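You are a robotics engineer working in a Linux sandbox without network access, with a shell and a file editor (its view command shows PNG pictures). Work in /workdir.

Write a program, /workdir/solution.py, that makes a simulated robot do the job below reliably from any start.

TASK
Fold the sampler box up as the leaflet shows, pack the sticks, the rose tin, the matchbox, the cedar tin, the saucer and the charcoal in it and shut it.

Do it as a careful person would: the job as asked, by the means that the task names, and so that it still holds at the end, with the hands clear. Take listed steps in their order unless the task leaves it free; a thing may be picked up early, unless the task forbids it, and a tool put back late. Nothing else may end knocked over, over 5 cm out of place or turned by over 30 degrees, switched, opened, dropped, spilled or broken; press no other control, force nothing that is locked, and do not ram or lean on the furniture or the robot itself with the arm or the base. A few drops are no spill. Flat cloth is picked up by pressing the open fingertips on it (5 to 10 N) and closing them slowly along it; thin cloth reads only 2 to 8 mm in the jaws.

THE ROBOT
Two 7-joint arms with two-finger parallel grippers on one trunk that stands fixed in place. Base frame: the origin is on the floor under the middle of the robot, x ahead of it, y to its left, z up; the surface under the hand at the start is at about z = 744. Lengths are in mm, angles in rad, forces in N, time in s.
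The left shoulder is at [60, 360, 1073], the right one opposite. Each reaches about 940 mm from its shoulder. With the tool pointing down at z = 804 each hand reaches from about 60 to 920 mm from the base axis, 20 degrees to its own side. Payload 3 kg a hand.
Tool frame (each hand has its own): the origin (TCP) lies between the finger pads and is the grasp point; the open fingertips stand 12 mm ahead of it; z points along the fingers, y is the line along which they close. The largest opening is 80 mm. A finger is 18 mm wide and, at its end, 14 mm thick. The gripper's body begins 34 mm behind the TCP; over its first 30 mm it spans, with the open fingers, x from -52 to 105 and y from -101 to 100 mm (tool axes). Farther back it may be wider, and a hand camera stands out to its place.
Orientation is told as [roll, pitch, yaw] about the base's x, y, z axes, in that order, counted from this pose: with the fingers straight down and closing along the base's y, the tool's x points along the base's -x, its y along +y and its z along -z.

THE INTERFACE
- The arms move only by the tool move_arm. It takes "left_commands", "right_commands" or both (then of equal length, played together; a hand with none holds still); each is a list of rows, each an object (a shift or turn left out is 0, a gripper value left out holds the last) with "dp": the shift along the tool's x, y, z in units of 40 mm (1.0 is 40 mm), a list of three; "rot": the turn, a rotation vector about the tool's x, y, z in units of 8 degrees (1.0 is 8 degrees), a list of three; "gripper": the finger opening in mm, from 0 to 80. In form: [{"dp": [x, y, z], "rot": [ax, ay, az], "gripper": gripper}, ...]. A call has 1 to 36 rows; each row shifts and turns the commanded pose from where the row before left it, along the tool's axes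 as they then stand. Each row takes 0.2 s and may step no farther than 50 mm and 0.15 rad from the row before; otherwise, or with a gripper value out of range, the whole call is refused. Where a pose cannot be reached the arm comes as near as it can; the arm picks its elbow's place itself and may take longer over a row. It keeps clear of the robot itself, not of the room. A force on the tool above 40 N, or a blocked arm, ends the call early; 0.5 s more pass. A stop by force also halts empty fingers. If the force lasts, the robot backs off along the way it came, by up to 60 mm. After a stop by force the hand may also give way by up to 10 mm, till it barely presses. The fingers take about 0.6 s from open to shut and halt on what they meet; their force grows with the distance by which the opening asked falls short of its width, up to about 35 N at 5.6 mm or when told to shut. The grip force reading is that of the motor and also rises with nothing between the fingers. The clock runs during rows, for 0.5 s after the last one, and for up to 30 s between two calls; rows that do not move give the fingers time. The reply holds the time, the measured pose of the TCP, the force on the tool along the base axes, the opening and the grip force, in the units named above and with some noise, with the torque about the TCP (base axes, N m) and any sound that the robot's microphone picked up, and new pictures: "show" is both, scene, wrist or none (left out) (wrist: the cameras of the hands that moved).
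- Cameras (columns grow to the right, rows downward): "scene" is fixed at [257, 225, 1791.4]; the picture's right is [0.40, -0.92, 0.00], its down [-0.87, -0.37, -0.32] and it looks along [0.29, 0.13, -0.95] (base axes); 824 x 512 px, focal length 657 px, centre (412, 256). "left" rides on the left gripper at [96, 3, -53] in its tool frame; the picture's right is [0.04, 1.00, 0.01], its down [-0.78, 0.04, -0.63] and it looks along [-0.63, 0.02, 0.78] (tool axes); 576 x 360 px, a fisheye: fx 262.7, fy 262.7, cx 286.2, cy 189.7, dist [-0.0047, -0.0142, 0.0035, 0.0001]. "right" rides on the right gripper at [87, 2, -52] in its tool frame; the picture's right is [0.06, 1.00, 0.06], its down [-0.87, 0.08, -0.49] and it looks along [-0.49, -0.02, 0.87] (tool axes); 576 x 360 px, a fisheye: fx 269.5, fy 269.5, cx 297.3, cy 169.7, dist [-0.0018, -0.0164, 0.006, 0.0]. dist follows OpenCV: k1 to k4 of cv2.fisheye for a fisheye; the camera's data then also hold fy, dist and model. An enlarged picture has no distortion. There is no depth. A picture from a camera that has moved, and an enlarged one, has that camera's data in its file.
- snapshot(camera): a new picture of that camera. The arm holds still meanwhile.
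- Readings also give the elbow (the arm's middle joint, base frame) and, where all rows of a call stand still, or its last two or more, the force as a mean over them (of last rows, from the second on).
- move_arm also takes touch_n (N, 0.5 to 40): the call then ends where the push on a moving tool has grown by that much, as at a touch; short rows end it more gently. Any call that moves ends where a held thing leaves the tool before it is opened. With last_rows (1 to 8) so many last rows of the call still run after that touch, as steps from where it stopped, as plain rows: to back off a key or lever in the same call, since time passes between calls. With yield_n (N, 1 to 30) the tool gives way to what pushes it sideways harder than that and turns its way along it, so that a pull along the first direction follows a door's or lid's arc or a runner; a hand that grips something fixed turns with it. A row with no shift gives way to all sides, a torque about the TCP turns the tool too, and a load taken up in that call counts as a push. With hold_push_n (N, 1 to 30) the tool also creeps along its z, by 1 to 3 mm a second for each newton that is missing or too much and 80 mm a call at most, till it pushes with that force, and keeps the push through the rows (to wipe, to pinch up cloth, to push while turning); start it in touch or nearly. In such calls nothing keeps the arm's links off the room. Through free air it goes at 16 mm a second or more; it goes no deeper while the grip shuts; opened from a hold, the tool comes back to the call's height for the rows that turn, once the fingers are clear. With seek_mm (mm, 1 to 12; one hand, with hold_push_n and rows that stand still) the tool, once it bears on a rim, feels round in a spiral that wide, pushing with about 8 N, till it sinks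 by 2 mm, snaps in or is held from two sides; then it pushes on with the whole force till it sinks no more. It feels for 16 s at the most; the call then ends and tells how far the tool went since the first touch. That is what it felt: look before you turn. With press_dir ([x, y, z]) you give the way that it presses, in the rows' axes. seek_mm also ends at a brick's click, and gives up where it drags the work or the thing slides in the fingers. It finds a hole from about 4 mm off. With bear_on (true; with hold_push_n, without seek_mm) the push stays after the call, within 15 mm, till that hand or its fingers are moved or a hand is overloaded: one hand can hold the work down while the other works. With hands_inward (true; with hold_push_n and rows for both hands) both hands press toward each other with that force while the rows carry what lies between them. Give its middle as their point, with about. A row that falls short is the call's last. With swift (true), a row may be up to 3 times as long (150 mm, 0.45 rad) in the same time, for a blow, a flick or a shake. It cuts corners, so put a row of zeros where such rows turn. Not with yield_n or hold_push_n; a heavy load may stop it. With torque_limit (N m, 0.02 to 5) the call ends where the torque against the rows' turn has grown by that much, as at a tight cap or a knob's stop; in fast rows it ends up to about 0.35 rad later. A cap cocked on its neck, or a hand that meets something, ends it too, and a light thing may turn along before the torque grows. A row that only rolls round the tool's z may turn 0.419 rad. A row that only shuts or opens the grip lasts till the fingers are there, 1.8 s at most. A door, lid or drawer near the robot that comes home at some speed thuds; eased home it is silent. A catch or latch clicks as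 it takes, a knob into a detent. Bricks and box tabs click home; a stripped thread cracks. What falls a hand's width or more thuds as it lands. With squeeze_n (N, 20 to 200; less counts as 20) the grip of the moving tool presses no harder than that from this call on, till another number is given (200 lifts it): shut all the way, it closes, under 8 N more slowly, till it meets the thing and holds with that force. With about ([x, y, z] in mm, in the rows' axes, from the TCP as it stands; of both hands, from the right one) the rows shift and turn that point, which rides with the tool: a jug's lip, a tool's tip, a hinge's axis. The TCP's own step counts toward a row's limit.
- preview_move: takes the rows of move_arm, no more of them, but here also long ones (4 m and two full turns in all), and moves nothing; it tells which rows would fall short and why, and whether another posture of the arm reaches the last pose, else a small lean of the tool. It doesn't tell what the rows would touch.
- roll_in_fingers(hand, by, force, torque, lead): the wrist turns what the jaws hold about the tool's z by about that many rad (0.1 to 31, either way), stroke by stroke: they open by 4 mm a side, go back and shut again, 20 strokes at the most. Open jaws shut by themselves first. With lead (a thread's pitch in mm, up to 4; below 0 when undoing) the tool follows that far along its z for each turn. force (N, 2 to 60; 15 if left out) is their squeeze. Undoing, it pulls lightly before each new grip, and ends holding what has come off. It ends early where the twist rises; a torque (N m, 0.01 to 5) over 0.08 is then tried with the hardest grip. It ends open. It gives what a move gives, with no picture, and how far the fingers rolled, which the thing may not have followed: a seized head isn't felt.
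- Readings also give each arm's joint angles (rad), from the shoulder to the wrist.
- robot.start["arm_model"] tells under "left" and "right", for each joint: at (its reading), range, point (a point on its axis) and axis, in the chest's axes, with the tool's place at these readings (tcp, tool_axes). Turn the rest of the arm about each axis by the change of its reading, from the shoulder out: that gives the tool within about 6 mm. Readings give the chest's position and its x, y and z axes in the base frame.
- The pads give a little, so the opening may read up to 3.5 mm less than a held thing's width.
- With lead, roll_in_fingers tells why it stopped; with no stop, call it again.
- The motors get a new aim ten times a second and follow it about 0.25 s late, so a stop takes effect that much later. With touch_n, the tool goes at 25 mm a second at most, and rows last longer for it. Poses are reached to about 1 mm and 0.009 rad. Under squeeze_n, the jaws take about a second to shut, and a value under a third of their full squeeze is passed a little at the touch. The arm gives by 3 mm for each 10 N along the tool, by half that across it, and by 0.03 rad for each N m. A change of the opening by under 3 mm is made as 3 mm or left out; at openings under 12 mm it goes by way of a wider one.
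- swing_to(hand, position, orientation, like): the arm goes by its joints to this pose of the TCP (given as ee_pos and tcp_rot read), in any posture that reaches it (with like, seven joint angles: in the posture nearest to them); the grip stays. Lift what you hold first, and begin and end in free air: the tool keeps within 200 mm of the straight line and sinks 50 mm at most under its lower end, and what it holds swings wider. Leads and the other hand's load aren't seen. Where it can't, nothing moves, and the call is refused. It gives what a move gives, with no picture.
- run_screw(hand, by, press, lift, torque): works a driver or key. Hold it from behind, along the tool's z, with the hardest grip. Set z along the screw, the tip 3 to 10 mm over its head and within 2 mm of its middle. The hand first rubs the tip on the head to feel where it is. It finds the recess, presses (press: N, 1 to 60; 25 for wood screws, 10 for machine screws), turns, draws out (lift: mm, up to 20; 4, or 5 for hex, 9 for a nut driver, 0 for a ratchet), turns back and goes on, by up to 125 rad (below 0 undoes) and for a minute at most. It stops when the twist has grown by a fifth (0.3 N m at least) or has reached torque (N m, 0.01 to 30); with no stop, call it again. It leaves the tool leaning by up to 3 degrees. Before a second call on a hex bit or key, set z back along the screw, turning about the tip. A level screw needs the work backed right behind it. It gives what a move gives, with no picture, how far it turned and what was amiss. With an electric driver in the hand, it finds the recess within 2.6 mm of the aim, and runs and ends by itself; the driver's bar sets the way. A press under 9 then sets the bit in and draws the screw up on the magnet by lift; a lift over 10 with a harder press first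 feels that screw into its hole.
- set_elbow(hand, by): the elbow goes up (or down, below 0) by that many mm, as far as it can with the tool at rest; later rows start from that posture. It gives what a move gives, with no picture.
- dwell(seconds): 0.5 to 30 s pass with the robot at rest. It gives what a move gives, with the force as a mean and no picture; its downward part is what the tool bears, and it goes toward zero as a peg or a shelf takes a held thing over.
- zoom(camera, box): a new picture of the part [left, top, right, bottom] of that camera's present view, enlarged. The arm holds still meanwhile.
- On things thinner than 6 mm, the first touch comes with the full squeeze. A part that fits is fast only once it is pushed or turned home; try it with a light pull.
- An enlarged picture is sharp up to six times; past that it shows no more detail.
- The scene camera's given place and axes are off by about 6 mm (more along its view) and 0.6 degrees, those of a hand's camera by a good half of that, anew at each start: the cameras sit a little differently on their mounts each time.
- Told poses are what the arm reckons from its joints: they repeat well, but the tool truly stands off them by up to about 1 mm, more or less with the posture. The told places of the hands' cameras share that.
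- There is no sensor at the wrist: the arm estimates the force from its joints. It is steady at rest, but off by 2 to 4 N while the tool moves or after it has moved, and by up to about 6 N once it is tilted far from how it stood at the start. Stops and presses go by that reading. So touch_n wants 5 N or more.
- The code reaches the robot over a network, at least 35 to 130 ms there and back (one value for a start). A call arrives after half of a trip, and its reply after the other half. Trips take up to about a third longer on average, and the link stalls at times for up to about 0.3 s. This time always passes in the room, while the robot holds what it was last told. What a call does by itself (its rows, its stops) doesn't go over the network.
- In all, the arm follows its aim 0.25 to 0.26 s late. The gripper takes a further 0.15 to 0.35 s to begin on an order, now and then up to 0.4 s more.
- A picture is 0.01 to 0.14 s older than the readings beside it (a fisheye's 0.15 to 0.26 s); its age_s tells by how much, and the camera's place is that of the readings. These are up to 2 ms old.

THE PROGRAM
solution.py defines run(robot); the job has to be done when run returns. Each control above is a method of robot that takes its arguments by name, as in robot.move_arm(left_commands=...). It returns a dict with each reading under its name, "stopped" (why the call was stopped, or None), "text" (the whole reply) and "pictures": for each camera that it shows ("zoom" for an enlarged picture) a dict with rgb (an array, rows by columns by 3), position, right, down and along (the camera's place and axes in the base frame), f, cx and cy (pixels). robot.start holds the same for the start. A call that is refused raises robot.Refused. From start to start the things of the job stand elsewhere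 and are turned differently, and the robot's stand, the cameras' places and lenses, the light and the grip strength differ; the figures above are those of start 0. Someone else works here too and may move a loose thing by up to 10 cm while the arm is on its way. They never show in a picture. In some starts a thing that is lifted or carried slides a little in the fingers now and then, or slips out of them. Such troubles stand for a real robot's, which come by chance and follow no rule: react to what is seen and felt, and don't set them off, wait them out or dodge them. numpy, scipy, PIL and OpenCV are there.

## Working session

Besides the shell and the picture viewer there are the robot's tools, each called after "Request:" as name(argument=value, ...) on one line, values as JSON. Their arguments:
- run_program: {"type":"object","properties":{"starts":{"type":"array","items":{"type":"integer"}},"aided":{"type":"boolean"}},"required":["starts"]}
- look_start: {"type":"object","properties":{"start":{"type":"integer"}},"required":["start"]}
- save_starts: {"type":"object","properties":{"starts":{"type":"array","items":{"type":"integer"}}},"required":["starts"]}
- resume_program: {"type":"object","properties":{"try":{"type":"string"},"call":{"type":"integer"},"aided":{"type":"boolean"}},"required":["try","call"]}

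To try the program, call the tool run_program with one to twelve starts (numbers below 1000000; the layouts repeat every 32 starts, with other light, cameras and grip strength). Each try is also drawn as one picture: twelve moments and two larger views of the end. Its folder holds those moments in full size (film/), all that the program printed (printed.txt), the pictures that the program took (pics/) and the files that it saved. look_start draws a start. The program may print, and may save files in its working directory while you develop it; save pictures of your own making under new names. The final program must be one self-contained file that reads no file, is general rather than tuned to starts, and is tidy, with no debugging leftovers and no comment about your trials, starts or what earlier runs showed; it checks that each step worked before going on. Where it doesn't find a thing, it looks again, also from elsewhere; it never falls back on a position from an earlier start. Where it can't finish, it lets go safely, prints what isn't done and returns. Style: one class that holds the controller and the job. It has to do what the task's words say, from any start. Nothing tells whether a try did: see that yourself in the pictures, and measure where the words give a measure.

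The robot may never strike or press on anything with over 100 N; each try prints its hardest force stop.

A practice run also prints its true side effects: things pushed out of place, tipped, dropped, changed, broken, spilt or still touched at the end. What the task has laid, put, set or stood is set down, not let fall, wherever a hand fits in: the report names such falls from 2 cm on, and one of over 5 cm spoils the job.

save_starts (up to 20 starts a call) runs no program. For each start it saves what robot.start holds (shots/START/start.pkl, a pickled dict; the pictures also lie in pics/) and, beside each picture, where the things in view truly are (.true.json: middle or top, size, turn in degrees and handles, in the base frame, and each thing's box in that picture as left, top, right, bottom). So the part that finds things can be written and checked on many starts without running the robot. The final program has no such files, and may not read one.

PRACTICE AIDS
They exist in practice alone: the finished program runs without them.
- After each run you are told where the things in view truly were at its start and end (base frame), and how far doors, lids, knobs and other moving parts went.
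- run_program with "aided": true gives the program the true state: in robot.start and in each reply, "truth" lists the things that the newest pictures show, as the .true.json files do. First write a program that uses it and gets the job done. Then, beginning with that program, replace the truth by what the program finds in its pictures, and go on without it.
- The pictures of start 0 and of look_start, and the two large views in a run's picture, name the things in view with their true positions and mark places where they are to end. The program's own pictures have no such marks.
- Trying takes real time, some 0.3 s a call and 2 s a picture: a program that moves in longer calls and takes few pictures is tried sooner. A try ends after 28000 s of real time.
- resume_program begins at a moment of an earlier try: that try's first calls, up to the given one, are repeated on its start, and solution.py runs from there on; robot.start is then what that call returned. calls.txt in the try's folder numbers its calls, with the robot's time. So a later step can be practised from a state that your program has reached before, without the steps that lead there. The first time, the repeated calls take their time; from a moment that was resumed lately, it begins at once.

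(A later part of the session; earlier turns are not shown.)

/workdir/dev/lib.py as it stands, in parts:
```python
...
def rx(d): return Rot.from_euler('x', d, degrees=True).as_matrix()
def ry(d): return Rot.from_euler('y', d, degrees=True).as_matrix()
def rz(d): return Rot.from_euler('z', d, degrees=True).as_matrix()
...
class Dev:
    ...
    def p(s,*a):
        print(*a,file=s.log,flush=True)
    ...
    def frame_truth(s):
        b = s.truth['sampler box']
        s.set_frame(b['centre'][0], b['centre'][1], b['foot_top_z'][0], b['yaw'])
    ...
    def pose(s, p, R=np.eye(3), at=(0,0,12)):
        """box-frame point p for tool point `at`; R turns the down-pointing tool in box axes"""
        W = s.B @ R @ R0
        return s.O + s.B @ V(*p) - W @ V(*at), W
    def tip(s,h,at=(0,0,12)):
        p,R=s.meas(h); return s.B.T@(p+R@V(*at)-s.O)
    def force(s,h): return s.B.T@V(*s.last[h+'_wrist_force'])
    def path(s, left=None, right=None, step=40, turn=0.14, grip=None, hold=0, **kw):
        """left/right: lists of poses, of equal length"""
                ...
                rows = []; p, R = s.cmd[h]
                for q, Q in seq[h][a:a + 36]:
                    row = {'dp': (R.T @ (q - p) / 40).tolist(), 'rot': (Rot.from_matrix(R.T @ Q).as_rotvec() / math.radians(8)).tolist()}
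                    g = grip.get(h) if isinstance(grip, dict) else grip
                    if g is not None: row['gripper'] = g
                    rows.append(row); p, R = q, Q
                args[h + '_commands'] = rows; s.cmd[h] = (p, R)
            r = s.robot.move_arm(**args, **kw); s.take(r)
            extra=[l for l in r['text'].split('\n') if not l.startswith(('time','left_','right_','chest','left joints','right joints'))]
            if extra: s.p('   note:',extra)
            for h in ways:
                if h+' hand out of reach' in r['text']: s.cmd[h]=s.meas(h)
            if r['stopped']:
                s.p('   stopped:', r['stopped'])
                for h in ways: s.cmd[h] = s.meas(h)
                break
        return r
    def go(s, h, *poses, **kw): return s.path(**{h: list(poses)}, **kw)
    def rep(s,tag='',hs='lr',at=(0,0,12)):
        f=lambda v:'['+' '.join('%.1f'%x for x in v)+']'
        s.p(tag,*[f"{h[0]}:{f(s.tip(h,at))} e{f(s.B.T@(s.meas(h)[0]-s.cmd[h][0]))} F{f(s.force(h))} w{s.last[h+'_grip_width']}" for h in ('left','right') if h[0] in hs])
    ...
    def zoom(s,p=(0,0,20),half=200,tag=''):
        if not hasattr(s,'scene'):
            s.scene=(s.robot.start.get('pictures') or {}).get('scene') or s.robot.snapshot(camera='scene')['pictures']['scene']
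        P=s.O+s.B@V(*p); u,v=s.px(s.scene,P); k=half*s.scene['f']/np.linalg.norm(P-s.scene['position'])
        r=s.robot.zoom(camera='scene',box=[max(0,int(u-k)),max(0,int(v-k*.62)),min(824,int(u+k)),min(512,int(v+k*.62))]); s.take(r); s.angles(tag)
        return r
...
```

Request:
run_program(starts=[19], aided=true)

```text
start 19: the program ran to its end; ended at 59 s after 31 calls; force stops 0; side effects: sampler is still touched; picture: runs/008_start19/film.png
truly, at the start (base frame, mm): sampler box middle [532.0, -71.0, 739.0], turned -15.0 degrees; sticks middle [502.0, -563.0, 748.0], turned -30.0 degrees; sampler box inside top [532.0, -69.0, 741.0], turned -15.0 degrees; rose tin middle [621.0, -540.0, 749.0], turned 9.0 degrees; matchbox middle [433.0, -312.0, 746.0], turned 71.0 degrees; cedar tin middle [674.0, -407.0, 749.0], turned 176.0 degrees; saucer middle [564.0, -416.0, 746.0], turned -179.0 degrees; charcoal middle [598.0, -337.0, 748.0], turned -97.0 degrees; sampler box left side middle [424.0, -41.0, 739.0], turned to 0.0 degrees (shut 90.0, open 0.0); sampler box left back ear middle [454.0, 65.0, 739.0], turned to 0.0 degrees (shut 90.0, open 0.0); sampler box back wall middle [561.0, 37.0, 739.0], turned to -0.0 degrees (shut 90.0, open 0.0); sampler box left front ear middle [395.0, -150.0, 739.0], turned to -0.0 degrees (shut 90.0, open 0.0); sampler box front wall middle [502.0, -178.0, 739.0], turned to -0.0 degrees (shut 90.0, open 0.0); sampler box right side middle [639.0, -100.0, 739.0], turned to 0.0 degrees (shut 90.0, open 0.0); sampler box right back ear middle [668.0, 7.0, 739.0], turned to 0.0 degrees (shut 90.0, open 0.0); sampler box wall top middle [495.0, -205.0, 739.0], turned to -0.0 degrees (shut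 90.0, open 0.0)
truly, at the end (base frame, mm): sampler box middle [532.0, -71.0, 739.0], turned -15.0 degrees; sticks middle [502.0, -563.0, 748.0], turned -30.0 degrees; sampler box inside top [533.0, -69.0, 741.0], turned -15.0 degrees; rose tin middle [621.0, -540.0, 749.0], turned 9.0 degrees; matchbox middle [433.0, -312.0, 746.0], turned 71.0 degrees; cedar tin middle [674.0, -407.0, 749.0], turned 176.0 degrees; saucer middle [564.0, -416.0, 746.0], turned -179.0 degrees; charcoal middle [598.0, -337.0, 748.0], turned -97.0 degrees; sampler box left side middle [425.0, -41.0, 739.0], turned to 0.0 degrees (shut 90.0, open 0.0); sampler box front wall middle [503.0, -178.0, 739.0], turned to 0.0 degrees (shut 90.0, open 0.0); sampler box wall top middle [496.0, -205.0, 739.0], turned to -0.0 degrees (shut 90.0, open 0.0); sampler box left back ear middle [455.0, 65.0, 739.0], turned to 0.0 degrees (shut 90.0, open 0.0); sampler box right front ear middle [610.0, -208.0, 739.0], turned to 0.0 degrees (shut 90.0, open 0.0); sampler box inner wall middle [489.0, -231.0, 739.0], turned to -0.0 degrees (shut 90.0, open 0.0); sampler box right side middle [640.0, -100.0, 739.0], turned to 0.0 degrees (shut 90.0, open 0.0); sampler box back wall middle [562.0, 37.0, 739.0], turned to 0.0 degrees (shut 90.0, open 0.0)
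truly, parts that move: sampler box left side turns from 90 (shut) to 0 (open) degrees: 0 at the start, 0 to 0 on the way, 0 at the end; sampler box left back ear turns from 90 (shut) to 0 (open) degrees: 0 at the start, 0 to 0 on the way, 0 at the end; sampler box back wall turns from 90 (shut) to 0 (open) degrees: -0 at the start, -0 to -0 on the way, 0 at the end; sampler box left front ear turns from 90 (shut) to 0 (open) degrees: -0 at the start, -0 to -0 on the way, 0 at the end; sampler box front wall turns from 90 (shut) to 0 (open) degrees: -0 at the start, -0 to -0 on the way, 0 at the end; sampler box right side turns from 90 (shut) to 0 (open) degrees: 0 at the start, 0 to 0 on the way, 0 at the end; sampler box right back ear turns from 90 (shut) to 0 (open) degrees: 0 at the start, 0 to 0 on the way, 0 at the end; sampler box wall top turns from 90 (shut) to 0 (open) degrees: -0 at the start, -0 to -0 on the way, -0 at the end
```

```bash
cd /workdir && P=6 W=500 dev/show
```

```text
runs/008_start19
hold l:[-100.3 69.5 100.7] e[-0.3 -0.5 0.7] F[0.2 0.1 -0.9] w79.9 r:[20.0 -60.0 5.2] e[-0.0 -0.0 11.2] F[-3.9 -1.4 31.3] w79.9
   note: ['left hand out of reach, approached as far as the arm can: row 3 (row 3: the arm would meet the other arm; short by 10.0 mm and 0.0 rad)']
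over 4 l:[-142.9 34.6 29.3] e[-11.4 4.6 29.0] F[-1.0 2.0 -0.2] w79.9 r:[60.0 -59.8 5.4] e[0.0 0.1 11.3] F[-3.6 -1.2 31.2] w79.9
6 l:[-142.6 34.4 34.1] e[-11.3 4.5 28.9] F[-0.0 -0.7 -2.6] w79.9 r:[60.1 -59.8 5.4] e[0.1 0.1 11.3] F[-3.5 -1.5 31.3] w79.9
18 l:[-142.2 34.4 36.6] e[-12.9 4.5 22.1] F[-1.2 0.2 -1.8] w79.9 r:[60.1 -59.8 5.4] e[0.1 0.1 11.3] F[-3.6 -1.4 31.1] w79.9
   >>  BW=0 FW=0 IW=-0 LBE=0 LS=0 RFE=0 RS=0 WT=-0 box[0. 0. 1.] yaw-15.0 tilt0
over 6 l:[-143.1 34.7 22.0] e[-13.6 4.8 21.6] F[0.1 -0.1 -1.1] w79.9 r:[60.2 -59.8 5.4] e[0.2 0.2 11.3] F[-3.2 -1.2 31.0] w79.9
6 l:[-142.3 34.6 26.7] e[-13.0 4.6 21.7] F[0.5 0.2 -1.4] w79.9 r:[60.2 -59.8 5.4] e[0.2 0.2 11.3] F[-3.2 -1.2 31.2] w79.9
18 l:[-141.9 34.4 30.9] e[-14.5 4.3 17.1] F[0.4 -0.1 -1.7] w79.9 r:[60.3 -59.7 5.4] e[0.3 0.2 11.3] F[-3.0 -1.2 31.1] w79.9
   >>  BW=0 FW=0 IW=-0 LBE=0 LS=0 RFE=0 RS=0 WT=-0 box[0. 0. 1.] yaw-15.0 tilt0
over 8 l:[-142.0 34.5 17.1] e[-14.4 4.4 16.7] F[-0.8 -0.5 -0.6] w79.9 r:[60.3 -59.7 5.4] e[0.3 0.2 11.3] F[-3.0 -0.9 31.1] w79.9
6 l:[-141.9 34.6 21.2] e[-14.6 4.7 16.4] F[0.4 -0.7 -3.0] w79.9 r:[60.4 -59.7 5.4] e[0.4 0.2 11.3] F[-2.8 -1.0 30.9] w79.9
18 l:[-141.3 34.7 24.6] e[-15.8 4.7 11.3] F[-0.1 -0.5 -2.4] w79.9 r:[60.4 -59.7 5.4] e[0.4 0.2 11.3] F[-2.7 -0.9 30.9] w79.9
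   >>  BW=0 FW=0 IW=-0 LBE=0 LS=0 RFE=0 RS=0 WT=-0 box[0. 0. 1.] yaw-15.0 tilt0
over 10 l:[-141.4 34.5 11.6] e[-15.9 4.6 11.2] F[-1.9 0.2 -0.9] w79.9 r:[60.8 -59.7 5.5] e[0.7 0.2 11.4] F[-2.6 -0.9 30.8] w79.9
6 l:[-140.8 34.3 15.7] e[-15.5 4.3 11.1] F[0.1 0.9 -1.0] w79.9 r:[60.8 -59.7 5.5] e[0.7 0.2 11.4] F[-2.7 -0.8 30.6] w79.9
18 l:[-140.3 34.4 18.3] e[-16.7 4.5 5.6] F[0.2 0.1 -2.6] w79.9 r:[60.8 -59.7 5.5] e[0.7 0.2 11.4] F[-2.6 -0.8 30.7] w79.9
   >>  BW=0 FW=0 IW=-0 LBE=0 LS=0 RFE=0 RS=0 WT=-0 box[0. 0. 1.] yaw-15.0 tilt0
   note: ['left hand out of reach, approached as far as the arm can: row 4 (row 4: the arm would meet the other arm; short by 4.0 mm and 0.0 rad)']
45 l:[-141.4 34.6 26.5] e[0.0 0.0 0.0] F[-1.0 -0.4 -3.3] w79.9 r:[60.8 -59.7 5.5] e[0.7 0.2 11.4] F[-2.4 -0.7 30.6] w79.9
   >>  BW=0 FW=0 IW=-0 LBE=0 LS=0 RFE=0 RS=0 WT=-0 box[0. 0. 1.] yaw-15.0 tilt0
   note: ['left hand out of reach, approached as far as the arm can: row 1 (row 1: the arm would meet the other arm; short by 33.0 mm and 0.0 rad)']
90 l:[-141.5 34.6 26.5] e[0.0 0.0 0.0] F[-1.2 -0.3 -3.1] w79.9 r:[60.8 -59.7 5.5] e[0.8 0.2 11.4] F[-2.5 -0.8 30.7] w79.9
   >>  BW=0 FW=0 IW=-0 LBE=0 LS=0 RFE=0 RS=0 WT=-0 box[0. 0. 1.] yaw-15.0 tilt0
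   note: ['left hand out of reach, approached as far as the arm can: row 1 (row 1: the arm would meet the other arm; short by 10.0 mm and 0.0 rad)']
off l:[-141.5 34.6 26.5] e[0.0 0.0 0.0] F[-1.3 -0.3 -3.2] w79.9 r:[60.8 -59.7 5.5] e[0.8 0.2 11.4] F[-2.3 -0.7 30.7] w79.9
   >>  BW=0 FW=0 IW=-0 LBE=0 LS=0 RFE=0 RS=0 WT=-0 box[0. 0. 1.] yaw-15.0 tilt0
   >>  BW=0 FW=0 IW=-0 LBE=0 LS=0 RFE=0 RS=0 WT=-0 box[0. 0. 1.] yaw-15.0 tilt0
```

View /workdir/out/a.png

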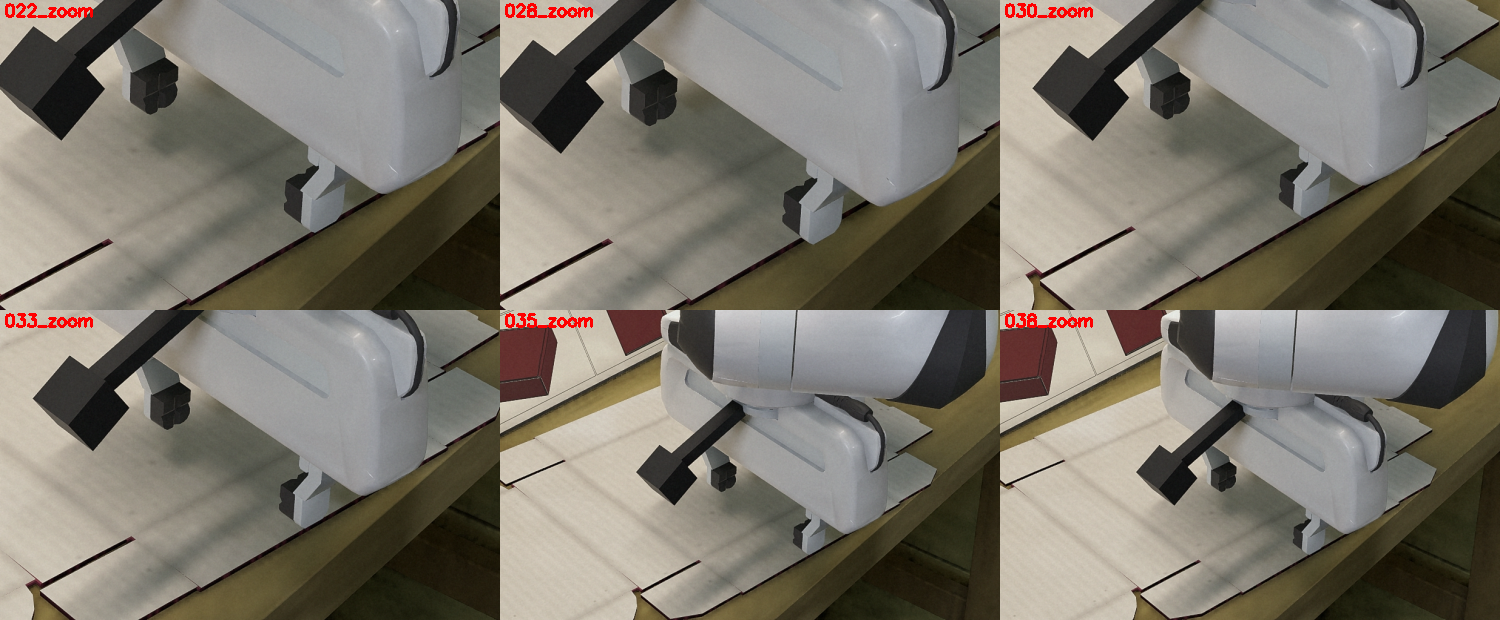

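```bash
cd /workdir && cat > dev/e2.py <<'E'
def run(robot):
    d=Dev(robot); d.frame_truth()
    RR=rx(15)@rz(90); RL=ry(-2.5)@rz(-90)
    d.path(left=[d.pose((-100,70,100),RL)],right=[d.pose((20,-70,100),RR)],grip={'right':80,'left':80})
    d.go('right',d.pose((20,-70,12),RR))
    d.go('right',d.pose((20,-70,-6),RR),step=4,hold=2); d.rep('hold')
    at=(0,-40,12); Y=45
    def arc(a,r,dz=-1): return d.pose((-86.5-r*math.cos(math.radians(a)),Y,1.5+dz+r*math.sin(math.radians(a))),RL,at)
    for over in (6,9):
        d.go('left',d.pose((-143,Y,20),RL,at),d.pose((-143,Y,5),RL,at),d.pose((-143,Y,0),RL,at))
        d.go('left',d.pose((-135.5+over,Y,0.3),RL,at),step=3,hold=2); d.rep('over %d'%over,at=at)
        d.go('left',*[arc(a,49-over) for a in (2,4,6)],hold=2); d.rep(6,at=at)
        d.go('left',*[arc(a,49-over) for a in (9,12,15,18)],hold=2); d.rep(18,at=at)
        d.zoom((-110,Y,10),100)
        if d.truth['sampler box left side']['now']>10:
            d.go('left',*[arc(a,43) for a in range(20,46,5)],hold=2); d.rep('45',at=at)
            d.zoom((-110,Y,10),120)
            d.go('left',*[arc(a,35) for a in range(50,91,5)],hold=2); d.rep('90',at=at)
            d.zoom((-110,Y,10),120)
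            d.go('left',d.pose((-145,Y,45),RL,at),d.pose((-145,Y,100),RL,at),step=10)
            d.zoom((-50,0,10),200)
            break
    d.path(left=[d.pose((-100,Y,100),RL),d.pose((100,0,100),rz(-90))],right=[d.pose((20,-70,100),RR),d.pose((-50,-300,200),RR)],grip={'left':72})
    # one-handed at the far side
    R=ry(2.5)@rz(-90); w=72
    d.go('left',d.pose((137.5,0,10),R,(0,w/2,12)))
    d.go('left',d.pose((137.5,0,-9),R,(0,w/2,12)),step=4,hold=2); d.rep('press','l',(0,w/2,12)); d.p(d.last['left_ft_torque'])
    d.go('left',d.cmd['left'],grip=62,squeeze_n=20,hold=5); d.rep('pinch','l'); d.p(d.last['left_finger_force'],d.last['left_ft_torque'])
    d.zoom((110,0,10),100)
    for a,g in ((-3,62),(-8,59),(-15,56)):
        d.go('left',d.pose((56,0,-6),ry(a)@rz(-90),(0,-g/2-14,12)),turn=0.03,hold=2,grip=g); d.rep(a,'l'); d.p(d.last['left_finger_force'])
        d.zoom((110,0,10),100)
E
dev/mk dev/e2.py
```

```text
(no output)
```

Request:
run_program(starts=[19], aided=true)

```text
start 19: the program ran to its end; ended at 43 s after 30 calls; force stops 0; side effects: sampler is still touched; picture: runs/009_start19/film.png
truly, at the start (base frame, mm): sampler box middle [532.0, -71.0, 739.0], turned -15.0 degrees; sticks middle [502.0, -563.0, 748.0], turned -30.0 degrees; sampler box inside top [532.0, -69.0, 741.0], turned -15.0 degrees; rose tin middle [621.0, -540.0, 749.0], turned 9.0 degrees; matchbox middle [433.0, -312.0, 746.0], turned 71.0 degrees; cedar tin middle [674.0, -407.0, 749.0], turned 176.0 degrees; saucer middle [564.0, -416.0, 746.0], turned -179.0 degrees; charcoal middle [598.0, -337.0, 748.0], turned -97.0 degrees; sampler box left side middle [424.0, -41.0, 739.0], turned to 0.0 degrees (shut 90.0, open 0.0); sampler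 box left back ear middle [454.0, 65.0, 739.0], turned to 0.0 degrees (shut 90.0, open 0.0); sampler box back wall middle [561.0, 37.0, 739.0], turned to -0.0 degrees (shut 90.0, open 0.0); sampler box left front ear middle [395.0, -150.0, 739.0], turned to -0.0 degrees (shut 90.0, open 0.0); sampler box front wall middle [502.0, -178.0, 739.0], turned to -0.0 degrees (shut 90.0, open 0.0); sampler box right side middle [639.0, -100.0, 739.0], turned to 0.0 degrees (shut 90.0, open 0.0); sampler box right back ear middle [668.0, 7.0, 739.0], turned to 0.0 degrees (shut 90.0, open 0.0); sampler box wall top middle [495.0, -205.0, 739.0], turned to -0.0 degrees (shut 90.0, open 0.0)
truly, at the end (base frame, mm): sampler box middle [532.0, -71.0, 739.0], turned -16.0 degrees; sticks middle [502.0, -563.0, 748.0], turned -30.0 degrees; sampler box inside top [532.0, -69.0, 741.0], turned -16.0 degrees; rose tin middle [621.0, -540.0, 749.0], turned 9.0 degrees; matchbox middle [433.0, -312.0, 746.0], turned 71.0 degrees; cedar tin middle [674.0, -407.0, 749.0], turned 176.0 degrees; saucer middle [564.0, -416.0, 746.0], turned -179.0 degrees; charcoal middle [598.0, -337.0, 748.0], turned -97.0 degrees; sampler box right side middle [639.0, -102.0, 739.0], turned to 0.0 degrees (shut 90.0, open 0.0); sampler box right back ear middle [670.0, 4.0, 739.0], turned to 0.2 degrees (shut 90.0, open 0.0); sampler box right front ear middle [607.0, -210.0, 739.0], turned to 0.1 degrees (shut 90.0, open 0.0); sampler box back wall middle [563.0, 36.0, 739.0], turned to 0.0 degrees (shut 90.0, open 0.0); sampler box front wall middle [501.0, -177.0, 739.0], turned to 0.1 degrees (shut 90.0, open 0.0); sampler box wall top middle [493.0, -204.0, 739.0], turned to -0.0 degrees (shut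 90.0, open 0.0); box leaflet middle [803.0, -92.0, 870.0], turned -96.0 degrees; sampler box inner wall middle [485.0, -231.0, 739.0], turned to -0.0 degrees (shut 90.0, open 0.0)
truly, parts that move: sampler box left side turns from 90 (shut) to 0 (open) degrees: 0 at the start, 0 to 11.4 on the way, 0 at the end; sampler box left back ear turns from 90 (shut) to 0 (open) degrees: 0 at the start, 0 to 0 on the way, 0 at the end; sampler box back wall turns from 90 (shut) to 0 (open) degrees: -0 at the start, -0.2 to -0 on the way, 0 at the end; sampler box left front ear turns from 90 (shut) to 0 (open) degrees: -0 at the start, -0 to -0 on the way, 0 at the end; sampler box front wall turns from 90 (shut) to 0 (open) degrees: -0 at the start, -0 to 0.1 on the way, 0.1 at the end; sampler box right side turns from 90 (shut) to 0 (open) degrees: 0 at the start, -0.1 to 0 on the way, 0 at the end; sampler box right back ear turns from 90 (shut) to 0 (open) degrees: 0 at the start, 0 to 0.2 on the way, 0.2 at the end; sampler box wall top turns from 90 (shut) to 0 (open) degrees: -0 at the start, -0 to -0 on the way, -0 at the end
```

```bash
cd /workdir && P=9 W=500 dev/show
```

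```text
runs/009_start19
hold l:[-100.5 69.5 100.6] e[-0.5 -0.5 0.6] F[0.0 -0.1 -0.8] w79.9 r:[19.9 -70.4 4.5] e[-0.1 -0.3 10.5] F[-2.8 -2.0 28.1] w79.9
over 6 l:[-132.3 45.7 0.5] e[-2.7 0.5 -0.2] F[-8.7 4.0 0.4] w79.9 r:[61.5 -71.1 4.6] e[1.5 -0.7 10.7] F[-0.0 -2.7 26.3] w79.9
6 l:[-132.2 45.7 3.7] e[-2.8 0.6 -1.5] F[-6.7 4.1 -3.5] w79.9 r:[61.7 -71.1 4.6] e[1.7 -0.7 10.7] F[1.1 -3.7 26.5] w79.9
18 l:[-127.7 44.8 14.2] e[-0.3 -0.1 0.4] F[0.0 -0.4 -3.5] w79.9 r:[61.9 -71.1 4.6] e[1.9 -0.6 10.7] F[1.2 -3.4 26.3] w79.9
   >>  BW=0 FW=0 IW=-0 LBE=0 LS=-0 RFE=0 RS=0 WT=-0 box[2.9 0.8 1. ] yaw-16.0 tilt0
over 9 l:[-131.1 45.4 0.7] e[-4.4 0.4 -0.0] F[-9.2 -0.6 2.7] w79.9 r:[62.4 -70.7 4.7] e[2.3 -0.1 10.7] F[2.1 -2.5 25.3] w79.9
6 l:[-130.5 45.9 2.9] e[-4.2 0.6 -2.0] F[-7.0 0.7 -2.2] w79.9 r:[62.5 -70.7 4.7] e[2.5 -0.1 10.7] F[2.4 -2.6 25.5] w79.9
18 l:[-129.0 46.0 10.6] e[-4.4 0.7 -2.5] F[-8.6 0.7 -4.7] w79.9 r:[62.9 -70.9 4.5] e[2.8 -0.1 10.5] F[2.7 -1.7 23.9] w79.9
   >>  BW=-0 FW=0 IW=-0 LBE=0 LS=11 RFE=0 RS=0 WT=-0 box[3.9 1.  1. ] yaw-16.0 tilt0
45 l:[-117.4 45.4 30.9] e[-0.5 0.4 0.1] F[-0.5 -0.0 -1.8] w79.9 r:[62.9 -70.6 4.4] e[2.9 0.0 10.5] F[2.8 -1.3 24.1] w79.9
   >>  BW=-0 FW=0 IW=-0 LBE=0 LS=0 RFE=0 RS=0 WT=-0 box[3.9 1.  1. ] yaw-16.0 tilt0
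90 l:[-87.2 45.2 35.9] e[-0.8 0.2 0.5] F[-0.5 -0.4 -1.7] w79.9 r:[62.9 -70.4 4.4] e[2.9 0.1 10.5] F[2.9 -1.3 23.8] w79.9
   >>  BW=-0 FW=0 IW=-0 LBE=0 LS=0 RFE=0 RS=0 WT=-0 box[3.9 1.  1. ] yaw-16.0 tilt0
   >>  FW=0 IW=-0 LBE=0 LFE=0 LS=0 RFE=0 RS=0 WT=-0 box[3.9 1.  1. ] yaw-16.0 tilt0
press l:[139.1 -0.6 2.4] e[1.2 -0.7 10.3] F[-8.9 1.8 18.5] w71.3
[-0.33, -0.74, 0.02]
pinch l:[105.2 -0.5 2.9] e[3.3 -0.6 10.3] F[-3.8 0.6 15.8] w61.6
0.0 [-0.36, -0.9, -0.04]
   >>  BW=-0 FW=0 IW=-0 RBE=0 RFE=0 RS=-0 WT=-0 box[ 3.2 -0.2  1. ] yaw-16.0 tilt0
-3 l:[103.9 -0.3 4.4] e[3.0 -0.3 8.1] F[5.1 0.4 11.0] w60.8
0.1
   >>  BW=0 FW=0 IW=-0 RBE=0 RFE=0 RS=0 WT=-0 box[1.9 0.5 1. ] yaw-16.0 tilt0
-8 l:[101.0 -0.1 7.4] e[2.0 -0.1 7.4] F[4.6 0.2 8.8] w57.2
0.1
   >>  BW=0 FW=0 IW=-0 RBE=0 RFE=0 RS=0 WT=-0 box[1.  0.3 1. ] yaw-16.0 tilt0
-15 l:[98.5 -0.0 12.3] e[2.0 0.0 7.4] F[4.5 -0.8 11.2] w57.2
0.2
   >>  BW=0 FW=0 IW=-0 RBE=0 RFE=0 RS=0 WT=-0 box[0. 0. 1.] yaw-16.0 tilt0
```

View /workdir/out/a.png

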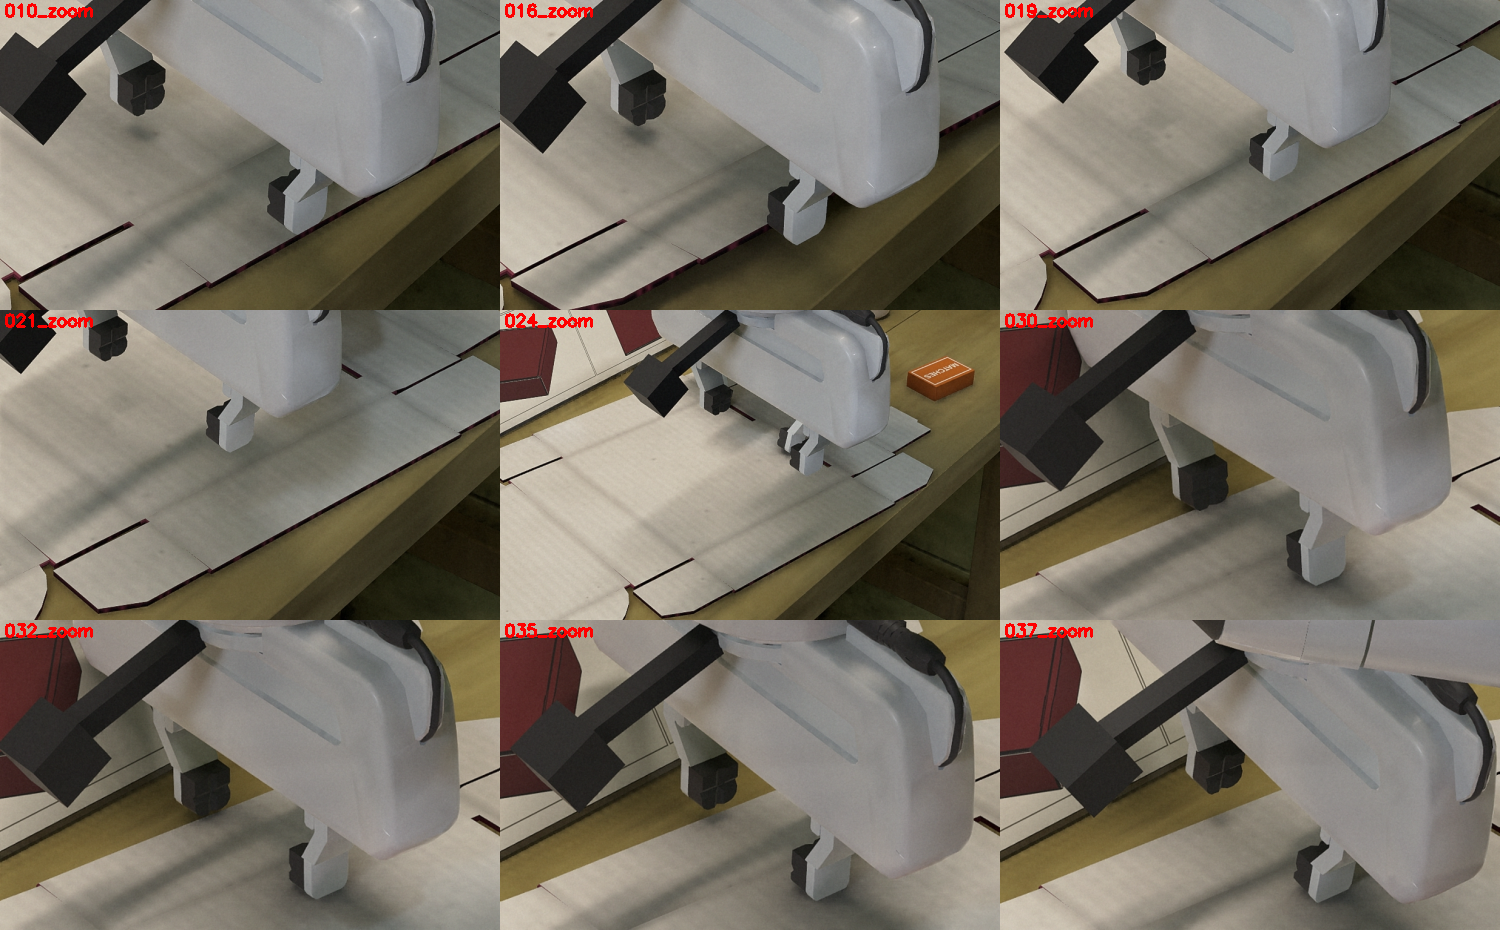

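```bash
cd /workdir && cat > dev/e2.py <<'E'
def run(robot):
    d=Dev(robot); d.frame_truth()
    d.path(left=[d.pose((100,0,100),rz(-90))],right=[d.pose((-50,-300,200),rz(90))],grip={'left':62})
    # one-handed at the far side
    R=ry(2.7)@rz(-90); w=62
    d.go('left',d.pose((139,0,10),R,(0,w/2,12)))
    d.go('left',d.pose((139,0,-8),R,(0,w/2,12)),step=4,hold=2); d.rep('press','l',(0,w/2,12)); d.p(d.last['left_ft_torque'])
    heel=139-62-14
    d.go('left',d.pose((heel,0,-6),ry(1.5)@rz(-90),(0,-29-14,12)),grip=0,squeeze_n=20,hold=8); d.rep('pinch','l'); d.p(d.last['left_finger_force'],d.last['left_ft_torque'])
    d.zoom((110,0,10),100)
    for a in (-3,-8,-15,-22,-30):
        g=d.last['left_grip_width']
        d.go('left',d.pose((heel,0,-6),ry(a)@rz(-90),(0,-g/2-14,12)),turn=0.03,hold=2); d.rep(a,'l'); d.p(d.last['left_finger_force'],d.last['left_ft_torque'])
        d.zoom((110,0,10),100)
    d.go('left',d.cmd['left'],grip=70,hold=4)
    d.go('left',d.pose((100,0,100),rz(-90)))
    d.zoom((110,0,10),150)
    d.frame_truth()
    RR=rx(15)@rz(90); RL=ry(-2.5)@rz(-90)
    d.go('left',d.pose((-100,70,100),RL),grip=80)
    d.go('right',d.pose((20,-70,100),RR),d.pose((20,-70,12),RR))
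    d.go('right',d.pose((20,-70,-6),RR),step=4,hold=2); d.rep('hold')
    at=(0,-40,12); Y=45
    def arc(a,r,dz=-1): return d.pose((-86.5-r*math.cos(math.radians(a)),Y,1.5+dz+r*math.sin(math.radians(a))),RL,at)
    over=10
    d.go('left',d.pose((-143,Y,20),RL,at),d.pose((-143,Y,5),RL,at),d.pose((-143,Y,0),RL,at))
    d.go('left',d.pose((-135.5+over,Y,0.3),RL,at),step=3,hold=2); d.rep('over %d'%over,at=at)
    for a0 in (0,30,60):
        d.go('left',*[arc(a,49-over) for a in range(a0+3,a0+31,3)],hold=2); d.rep(a0+30,'l',at=at)
        d.zoom((-110,Y,10),100)
    d.go('left',d.pose((-145,Y,45),RL,at),d.pose((-145,Y,100),RL,at),step=10)
    d.zoom((-50,0,10),200)
    robot.dwell(seconds=20)
    d.zoom((-50,0,10),200)
E
dev/mk dev/e2.py
```

```text
(no output)
```

Request:
run_program(starts=[19], aided=true)

```text
start 19: the program ran to its end; ended at 66 s after 33 calls; force stops 2, the hardest at 49 N; side effects: sampler is still touched; picture: runs/010_start19/film.png
truly, at the start (base frame, mm): sampler box middle [532.0, -71.0, 739.0], turned -15.0 degrees; sticks middle [502.0, -563.0, 748.0], turned -30.0 degrees; sampler box inside top [532.0, -69.0, 741.0], turned -15.0 degrees; rose tin middle [621.0, -540.0, 749.0], turned 9.0 degrees; matchbox middle [433.0, -312.0, 746.0], turned 71.0 degrees; cedar tin middle [674.0, -407.0, 749.0], turned 176.0 degrees; saucer middle [564.0, -416.0, 746.0], turned -179.0 degrees; charcoal middle [598.0, -337.0, 748.0], turned -97.0 degrees; sampler box left side middle [424.0, -41.0, 739.0], turned to 0.0 degrees (shut 90.0, open 0.0); sampler box left back ear middle [454.0, 65.0, 739.0], turned to 0.0 degrees (shut 90.0, open 0.0); sampler box back wall middle [561.0, 37.0, 739.0], turned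 to -0.0 degrees (shut 90.0, open 0.0); sampler box left front ear middle [395.0, -150.0, 739.0], turned to -0.0 degrees (shut 90.0, open 0.0); sampler box front wall middle [502.0, -178.0, 739.0], turned to -0.0 degrees (shut 90.0, open 0.0); sampler box right side middle [639.0, -100.0, 739.0], turned to 0.0 degrees (shut 90.0, open 0.0); sampler box right back ear middle [668.0, 7.0, 739.0], turned to 0.0 degrees (shut 90.0, open 0.0); sampler box wall top middle [495.0, -205.0, 739.0], turned to -0.0 degrees (shut 90.0, open 0.0)
truly, at the end (base frame, mm): sampler box middle [523.0, -67.0, 739.0], turned -18.0 degrees; sticks middle [502.0, -563.0, 748.0], turned -30.0 degrees; sampler box inside top [523.0, -65.0, 741.0], turned -18.0 degrees; rose tin middle [621.0, -540.0, 749.0], turned 9.0 degrees; matchbox middle [433.0, -312.0, 746.0], turned 71.0 degrees; cedar tin middle [674.0, -407.0, 749.0], turned 176.0 degrees; saucer middle [564.0, -416.0, 746.0], turned -179.0 degrees; charcoal middle [598.0, -337.0, 748.0], turned -97.0 degrees; sampler box front wall middle [489.0, -173.0, 739.0], turned to 0.0 degrees (shut 90.0, open 0.0); sampler box wall top middle [480.0, -199.0, 739.0], turned to -0.0 degrees (shut 90.0, open 0.0); sampler box inner wall middle [472.0, -225.0, 739.0], turned to -0.0 degrees (shut 90.0, open 0.0); sampler box right front ear middle [594.0, -208.0, 739.0], turned to 0.0 degrees (shut 90.0, open 0.0); sampler box right side middle [628.0, -101.0, 739.0], turned to 0.5 degrees (shut 90.0, open 0.0); sampler box left side middle [417.0, -33.0, 739.0], turned to 0.0 degrees (shut 90.0, open 0.0); sampler box left back ear middle [451.0, 73.0, 739.0], turned to 0.0 degrees (shut 90.0, open 0.0); sampler box left front ear middle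 [383.0, -140.0, 739.0], turned to 0.0 degrees (shut 90.0, open 0.0)
truly, parts that move: sampler box left side turns from 90 (shut) to 0 (open) degrees: 0 at the start, 0 to 0 on the way, 0 at the end; sampler box left back ear turns from 90 (shut) to 0 (open) degrees: 0 at the start, 0 to 0 on the way, 0 at the end; sampler box back wall turns from 90 (shut) to 0 (open) degrees: -0 at the start, -0 to -0 on the way, 0 at the end; sampler box left front ear turns from 90 (shut) to 0 (open) degrees: -0 at the start, -0 to -0 on the way, 0 at the end; sampler box front wall turns from 90 (shut) to 0 (open) degrees: -0 at the start, -0 to -0 on the way, 0 at the end; sampler box right side turns from 90 (shut) to 0 (open) degrees: 0 at the start, 0 to 0.5 on the way, 0.5 at the end; sampler box right back ear turns from 90 (shut) to 0 (open) degrees: 0 at the start, 0 to 0 on the way, 0 at the end; sampler box wall top turns from 90 (shut) to 0 (open) degrees: -0 at the start, -0 to -0 on the way, -0 at the end
```

```bash
cd /workdir && P=12 W=450 dev/show 4
```

```text
runs/010_start19
   note: ['stops so far: 1, the hardest at 49 N', 'stopped in row 3 (left hand): the force on the tool passed its limit at 49 N (the readings are from after the stop); the commanded pose is now the measured one']
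   stopped: stopped in row 3 (left hand): the force on the tool passed its limit at 49 N (the readings are from after the stop); the commanded pose is now the measured one
   note: ['stops so far: 1, the hardest at 49 N']
press l:[139.7 -1.1 1.8] e[0.3 -1.2 8.9] F[-8.6 -0.8 19.2] w62.3
[-0.14, -1.04, -0.22]
   note: ['stops so far: 2, the hardest at 49 N', 'stopped in row 6 (left hand): the force on the tool passed its limit at 40 N (the readings are from after the stop); the commanded pose is now the measured one']
   stopped: stopped in row 6 (left hand): the force on the tool passed its limit at 40 N (the readings are from after the stop); the commanded pose is now the measured one
pinch l:[107.3 -0.6 2.3] e[0.0 0.0 0.0] F[-0.3 0.4 1.7] w49.0
0.5 [-0.05, -0.16, -0.27]
   >>  BW=0 FW=0 IW=-0 RBE=0 RFE=0 RS=0 WT=-0 box[-4.4  0.9  1. ] yaw-16.0 tilt0
   note: ['stops so far: 2, the hardest at 49 N']
-3 l:[105.1 -1.3 4.2] e[3.7 -1.2 8.2] F[6.6 -1.2 12.1] w51.1
0.0 [0.1, 0.32, -0.17]
   >>  BW=0 FW=0 IW=-0 RBE=0 RFE=0 RS=0 WT=-0 box[-6.6  1.3  1. ] yaw-16.0 tilt0
   note: ['stops so far: 2, the hardest at 49 N']
-8 l:[104.6 -1.0 6.8] e[2.5 -1.0 7.3] F[1.9 -0.6 11.6] w51.5
0.1 [0.0, 0.29, -0.14]
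   >>  BW=0 FW=0 IW=-0 RBE=0 RFE=0 RS=0 WT=-0 box[-6.6  1.3  1. ] yaw-16.0 tilt0
   note: ['stops so far: 2, the hardest at 49 N']
-15 l:[103.8 -1.0 11.6] e[2.4 -1.0 7.3] F[1.8 0.3 10.2] w51.1
0.0 [-0.17, 0.24, -0.19]
   >>  BW=0 FW=0 IW=-0 RBE=0 RFE=0 RS=0 WT=-0 box[-6.6  1.3  1. ] yaw-16.0 tilt0
   note: ['stops so far: 2, the hardest at 49 N']
-22 l:[102.1 -0.8 16.5] e[2.4 -0.8 7.7] F[2.6 -0.5 11.1] w51.1
0.1 [-0.18, 0.4, 0.1]
   >>  BW=0 FW=0 IW=-0 RBE=0 RFE=0 RS=0 WT=-0 box[-6.6  1.3  1. ] yaw-16.0 tilt0
   note: ['stops so far: 2, the hardest at 49 N']
-30 l:[99.6 -0.8 21.4] e[2.3 -0.8 7.6] F[4.1 0.7 11.0] w50.8
0.1 [-0.39, 0.28, 0.04]
   >>  BW=0 FW=0 IW=-0 RBE=0 RFE=0 RS=0 WT=-0 box[-6.6  1.3  1. ] yaw-16.0 tilt0
   note: ['stops so far: 2, the hardest at 49 N']
   note: ['stops so far: 2, the hardest at 49 N']
   >>  BW=-0 FW=0 IW=-0 RBE=0 RFE=0 RS=0 WT=-0 box[-16.    1.9   1. ] yaw-16.0 tilt0
   note: ['stops so far: 2, the hardest at 49 N']
   note: ['stops so far: 2, the hardest at 49 N']
   note: ['stops so far: 2, the hardest at 49 N']
hold l:[-99.9 70.1 100.3] e[0.1 0.1 0.3] F[-0.4 -0.4 -2.0] w79.6 r:[19.7 -70.1 4.6] e[-0.3 -0.1 10.6] F[-3.9 -2.4 26.1] w79.9
   note: ['stops so far: 2, the hardest at 49 N']
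   note: ['stops so far: 2, the hardest at 49 N']
over 10 l:[-129.1 46.5 0.4] e[-3.4 1.1 -0.3] F[-11.5 3.6 3.5] w79.9 r:[62.3 -70.6 4.9] e[2.3 -0.3 10.8] F[-0.3 -0.3 26.4] w79.9
   note: ['stops so far: 2, the hardest at 49 N']
30 l:[-119.7 45.2 19.5] e[0.6 0.1 -0.5] F[-0.8 -0.0 -2.5] w79.6
   >>  BW=0 FW=0 IW=-0 LBE=0 LS=0 RFE=0 RS=0 WT=-0 box[ 6.3 -0.3  1. ] yaw-18.0 tilt0
   note: ['stops so far: 2, the hardest at 49 N']
60 l:[-105.5 45.1 33.7] e[0.5 -0.1 -0.6] F[-0.1 1.1 -1.2] w79.6
   >>  BW=0 FW=0 IW=-0 LBE=0 LS=0 RFE=0 RS=0 WT=-0 box[ 6.3 -0.3  1. ] yaw-18.0 tilt0
   note: ['stops so far: 2, the hardest at 49 N']
90 l:[-85.8 45.2 39.7] e[0.7 0.1 0.2] F[-1.3 -1.5 -2.1] w79.6
   >>  BW=0 FW=0 IW=-0 LBE=0 LS=0 RFE=0 RS=0 WT=-0 box[ 6.3 -0.3  1. ] yaw-18.0 tilt0
   note: ['stops so far: 2, the hardest at 49 N']
   >>  FW=0 IW=-0 LBE=0 LFE=0 LS=0 RFE=0 RS=0 WT=-0 box[ 6.3 -0.3  1. ] yaw-18.0 tilt0
   >>  FW=0 IW=-0 LBE=0 LFE=0 LS=0 RFE=0 RS=0 WT=-0 box[ 6.3 -0.3  1. ] yaw-18.0 tilt0
```

View /workdir/out/a.png

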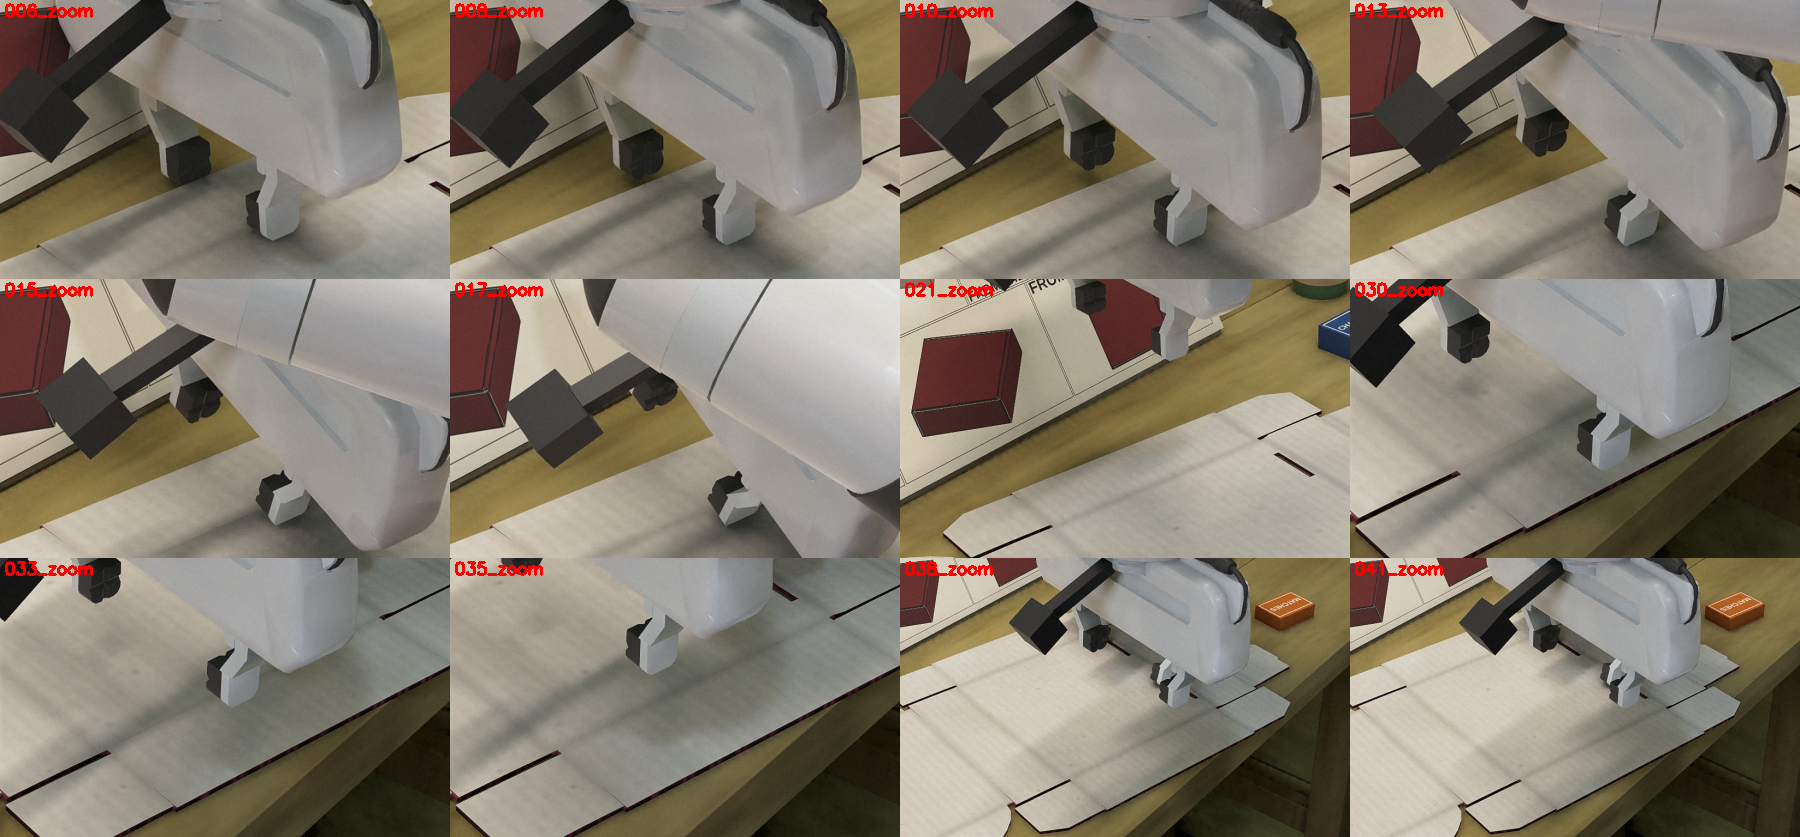

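```bash
cd /workdir && sed -i "s/'left joints','right joints'/'left joints','right joints','stops so far','stopped in'/" dev/lib.py && cat > dev/e3.py <<'E'
def run(robot):
    d=Dev(robot); d.frame_truth()
    RR=rx(15)@rz(90)
    d.path(left=[d.pose((-180,70,100),ry(-30)@rz(-90))],right=[d.pose((20,-70,100),RR)],grip={'right':80,'left':80})
    d.go('right',d.pose((20,-70,12),RR))
    d.go('right',d.pose((20,-70,1),RR),step=2,hold=2); d.rep('hold','r')
    d.go('right',d.pose((-25,-70,1),RR),step=4,hold=2); d.rep('dragged','r')
    d.zoom((-50,0,10),200); d.frame_truth()
    p=d.tip('right'); d.go('right',d.pose((p[0],p[1],-3),RR),step=1,hold=2); d.rep('hold','r')
    Y=60
    def arc(a,r=48):
        c,s=math.cos(math.radians(a)),math.sin(math.radians(a))
        lean=np.clip(90-a,0,35); R=rx(-5)@ry(-lean)@rz(-90)
        if a<=90: return d.pose((-86.5-r*c-1.5*s,Y,1.5+r*s-1.5*c),R,(0,-40,0))
        r-=12
        return d.pose((-86.5-r*c-1.5*s,Y,1.5+r*s-1.5*c),R,(0,-40,12))
    d.go('left',arc(0,70)); d.go('left',arc(0,55),hold=2); d.rep('free','l')
    a=0
    for top,back in ((30,0),(60,10),(90,30),(120,50),(150,70)):
        while a<top:
            d.go('left',*[arc(b) for b in (a+3,a+7,a+10)],hold=3); a+=10
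            F=d.force('left'); c,s=math.cos(math.radians(a)),math.sin(math.radians(a))
            d.p(a,'Ft %.1f Fr %.1f'%(F[0]*s+F[2]*c,-F[0]*c+F[2]*s),F, d.force('right'))
        d.zoom((-90,Y,10),120,'top')
        d.go('left',*[arc(b,50) for b in range(a,back-1,-5)],hold=3); a=back; d.rep('back','l')
        d.zoom((-90,Y,10),120,'back')
    robot.dwell(seconds=30)
    d.zoom((-50,0,10),200)
E
dev/mk dev/e3.py
```

```text
(no output)
```

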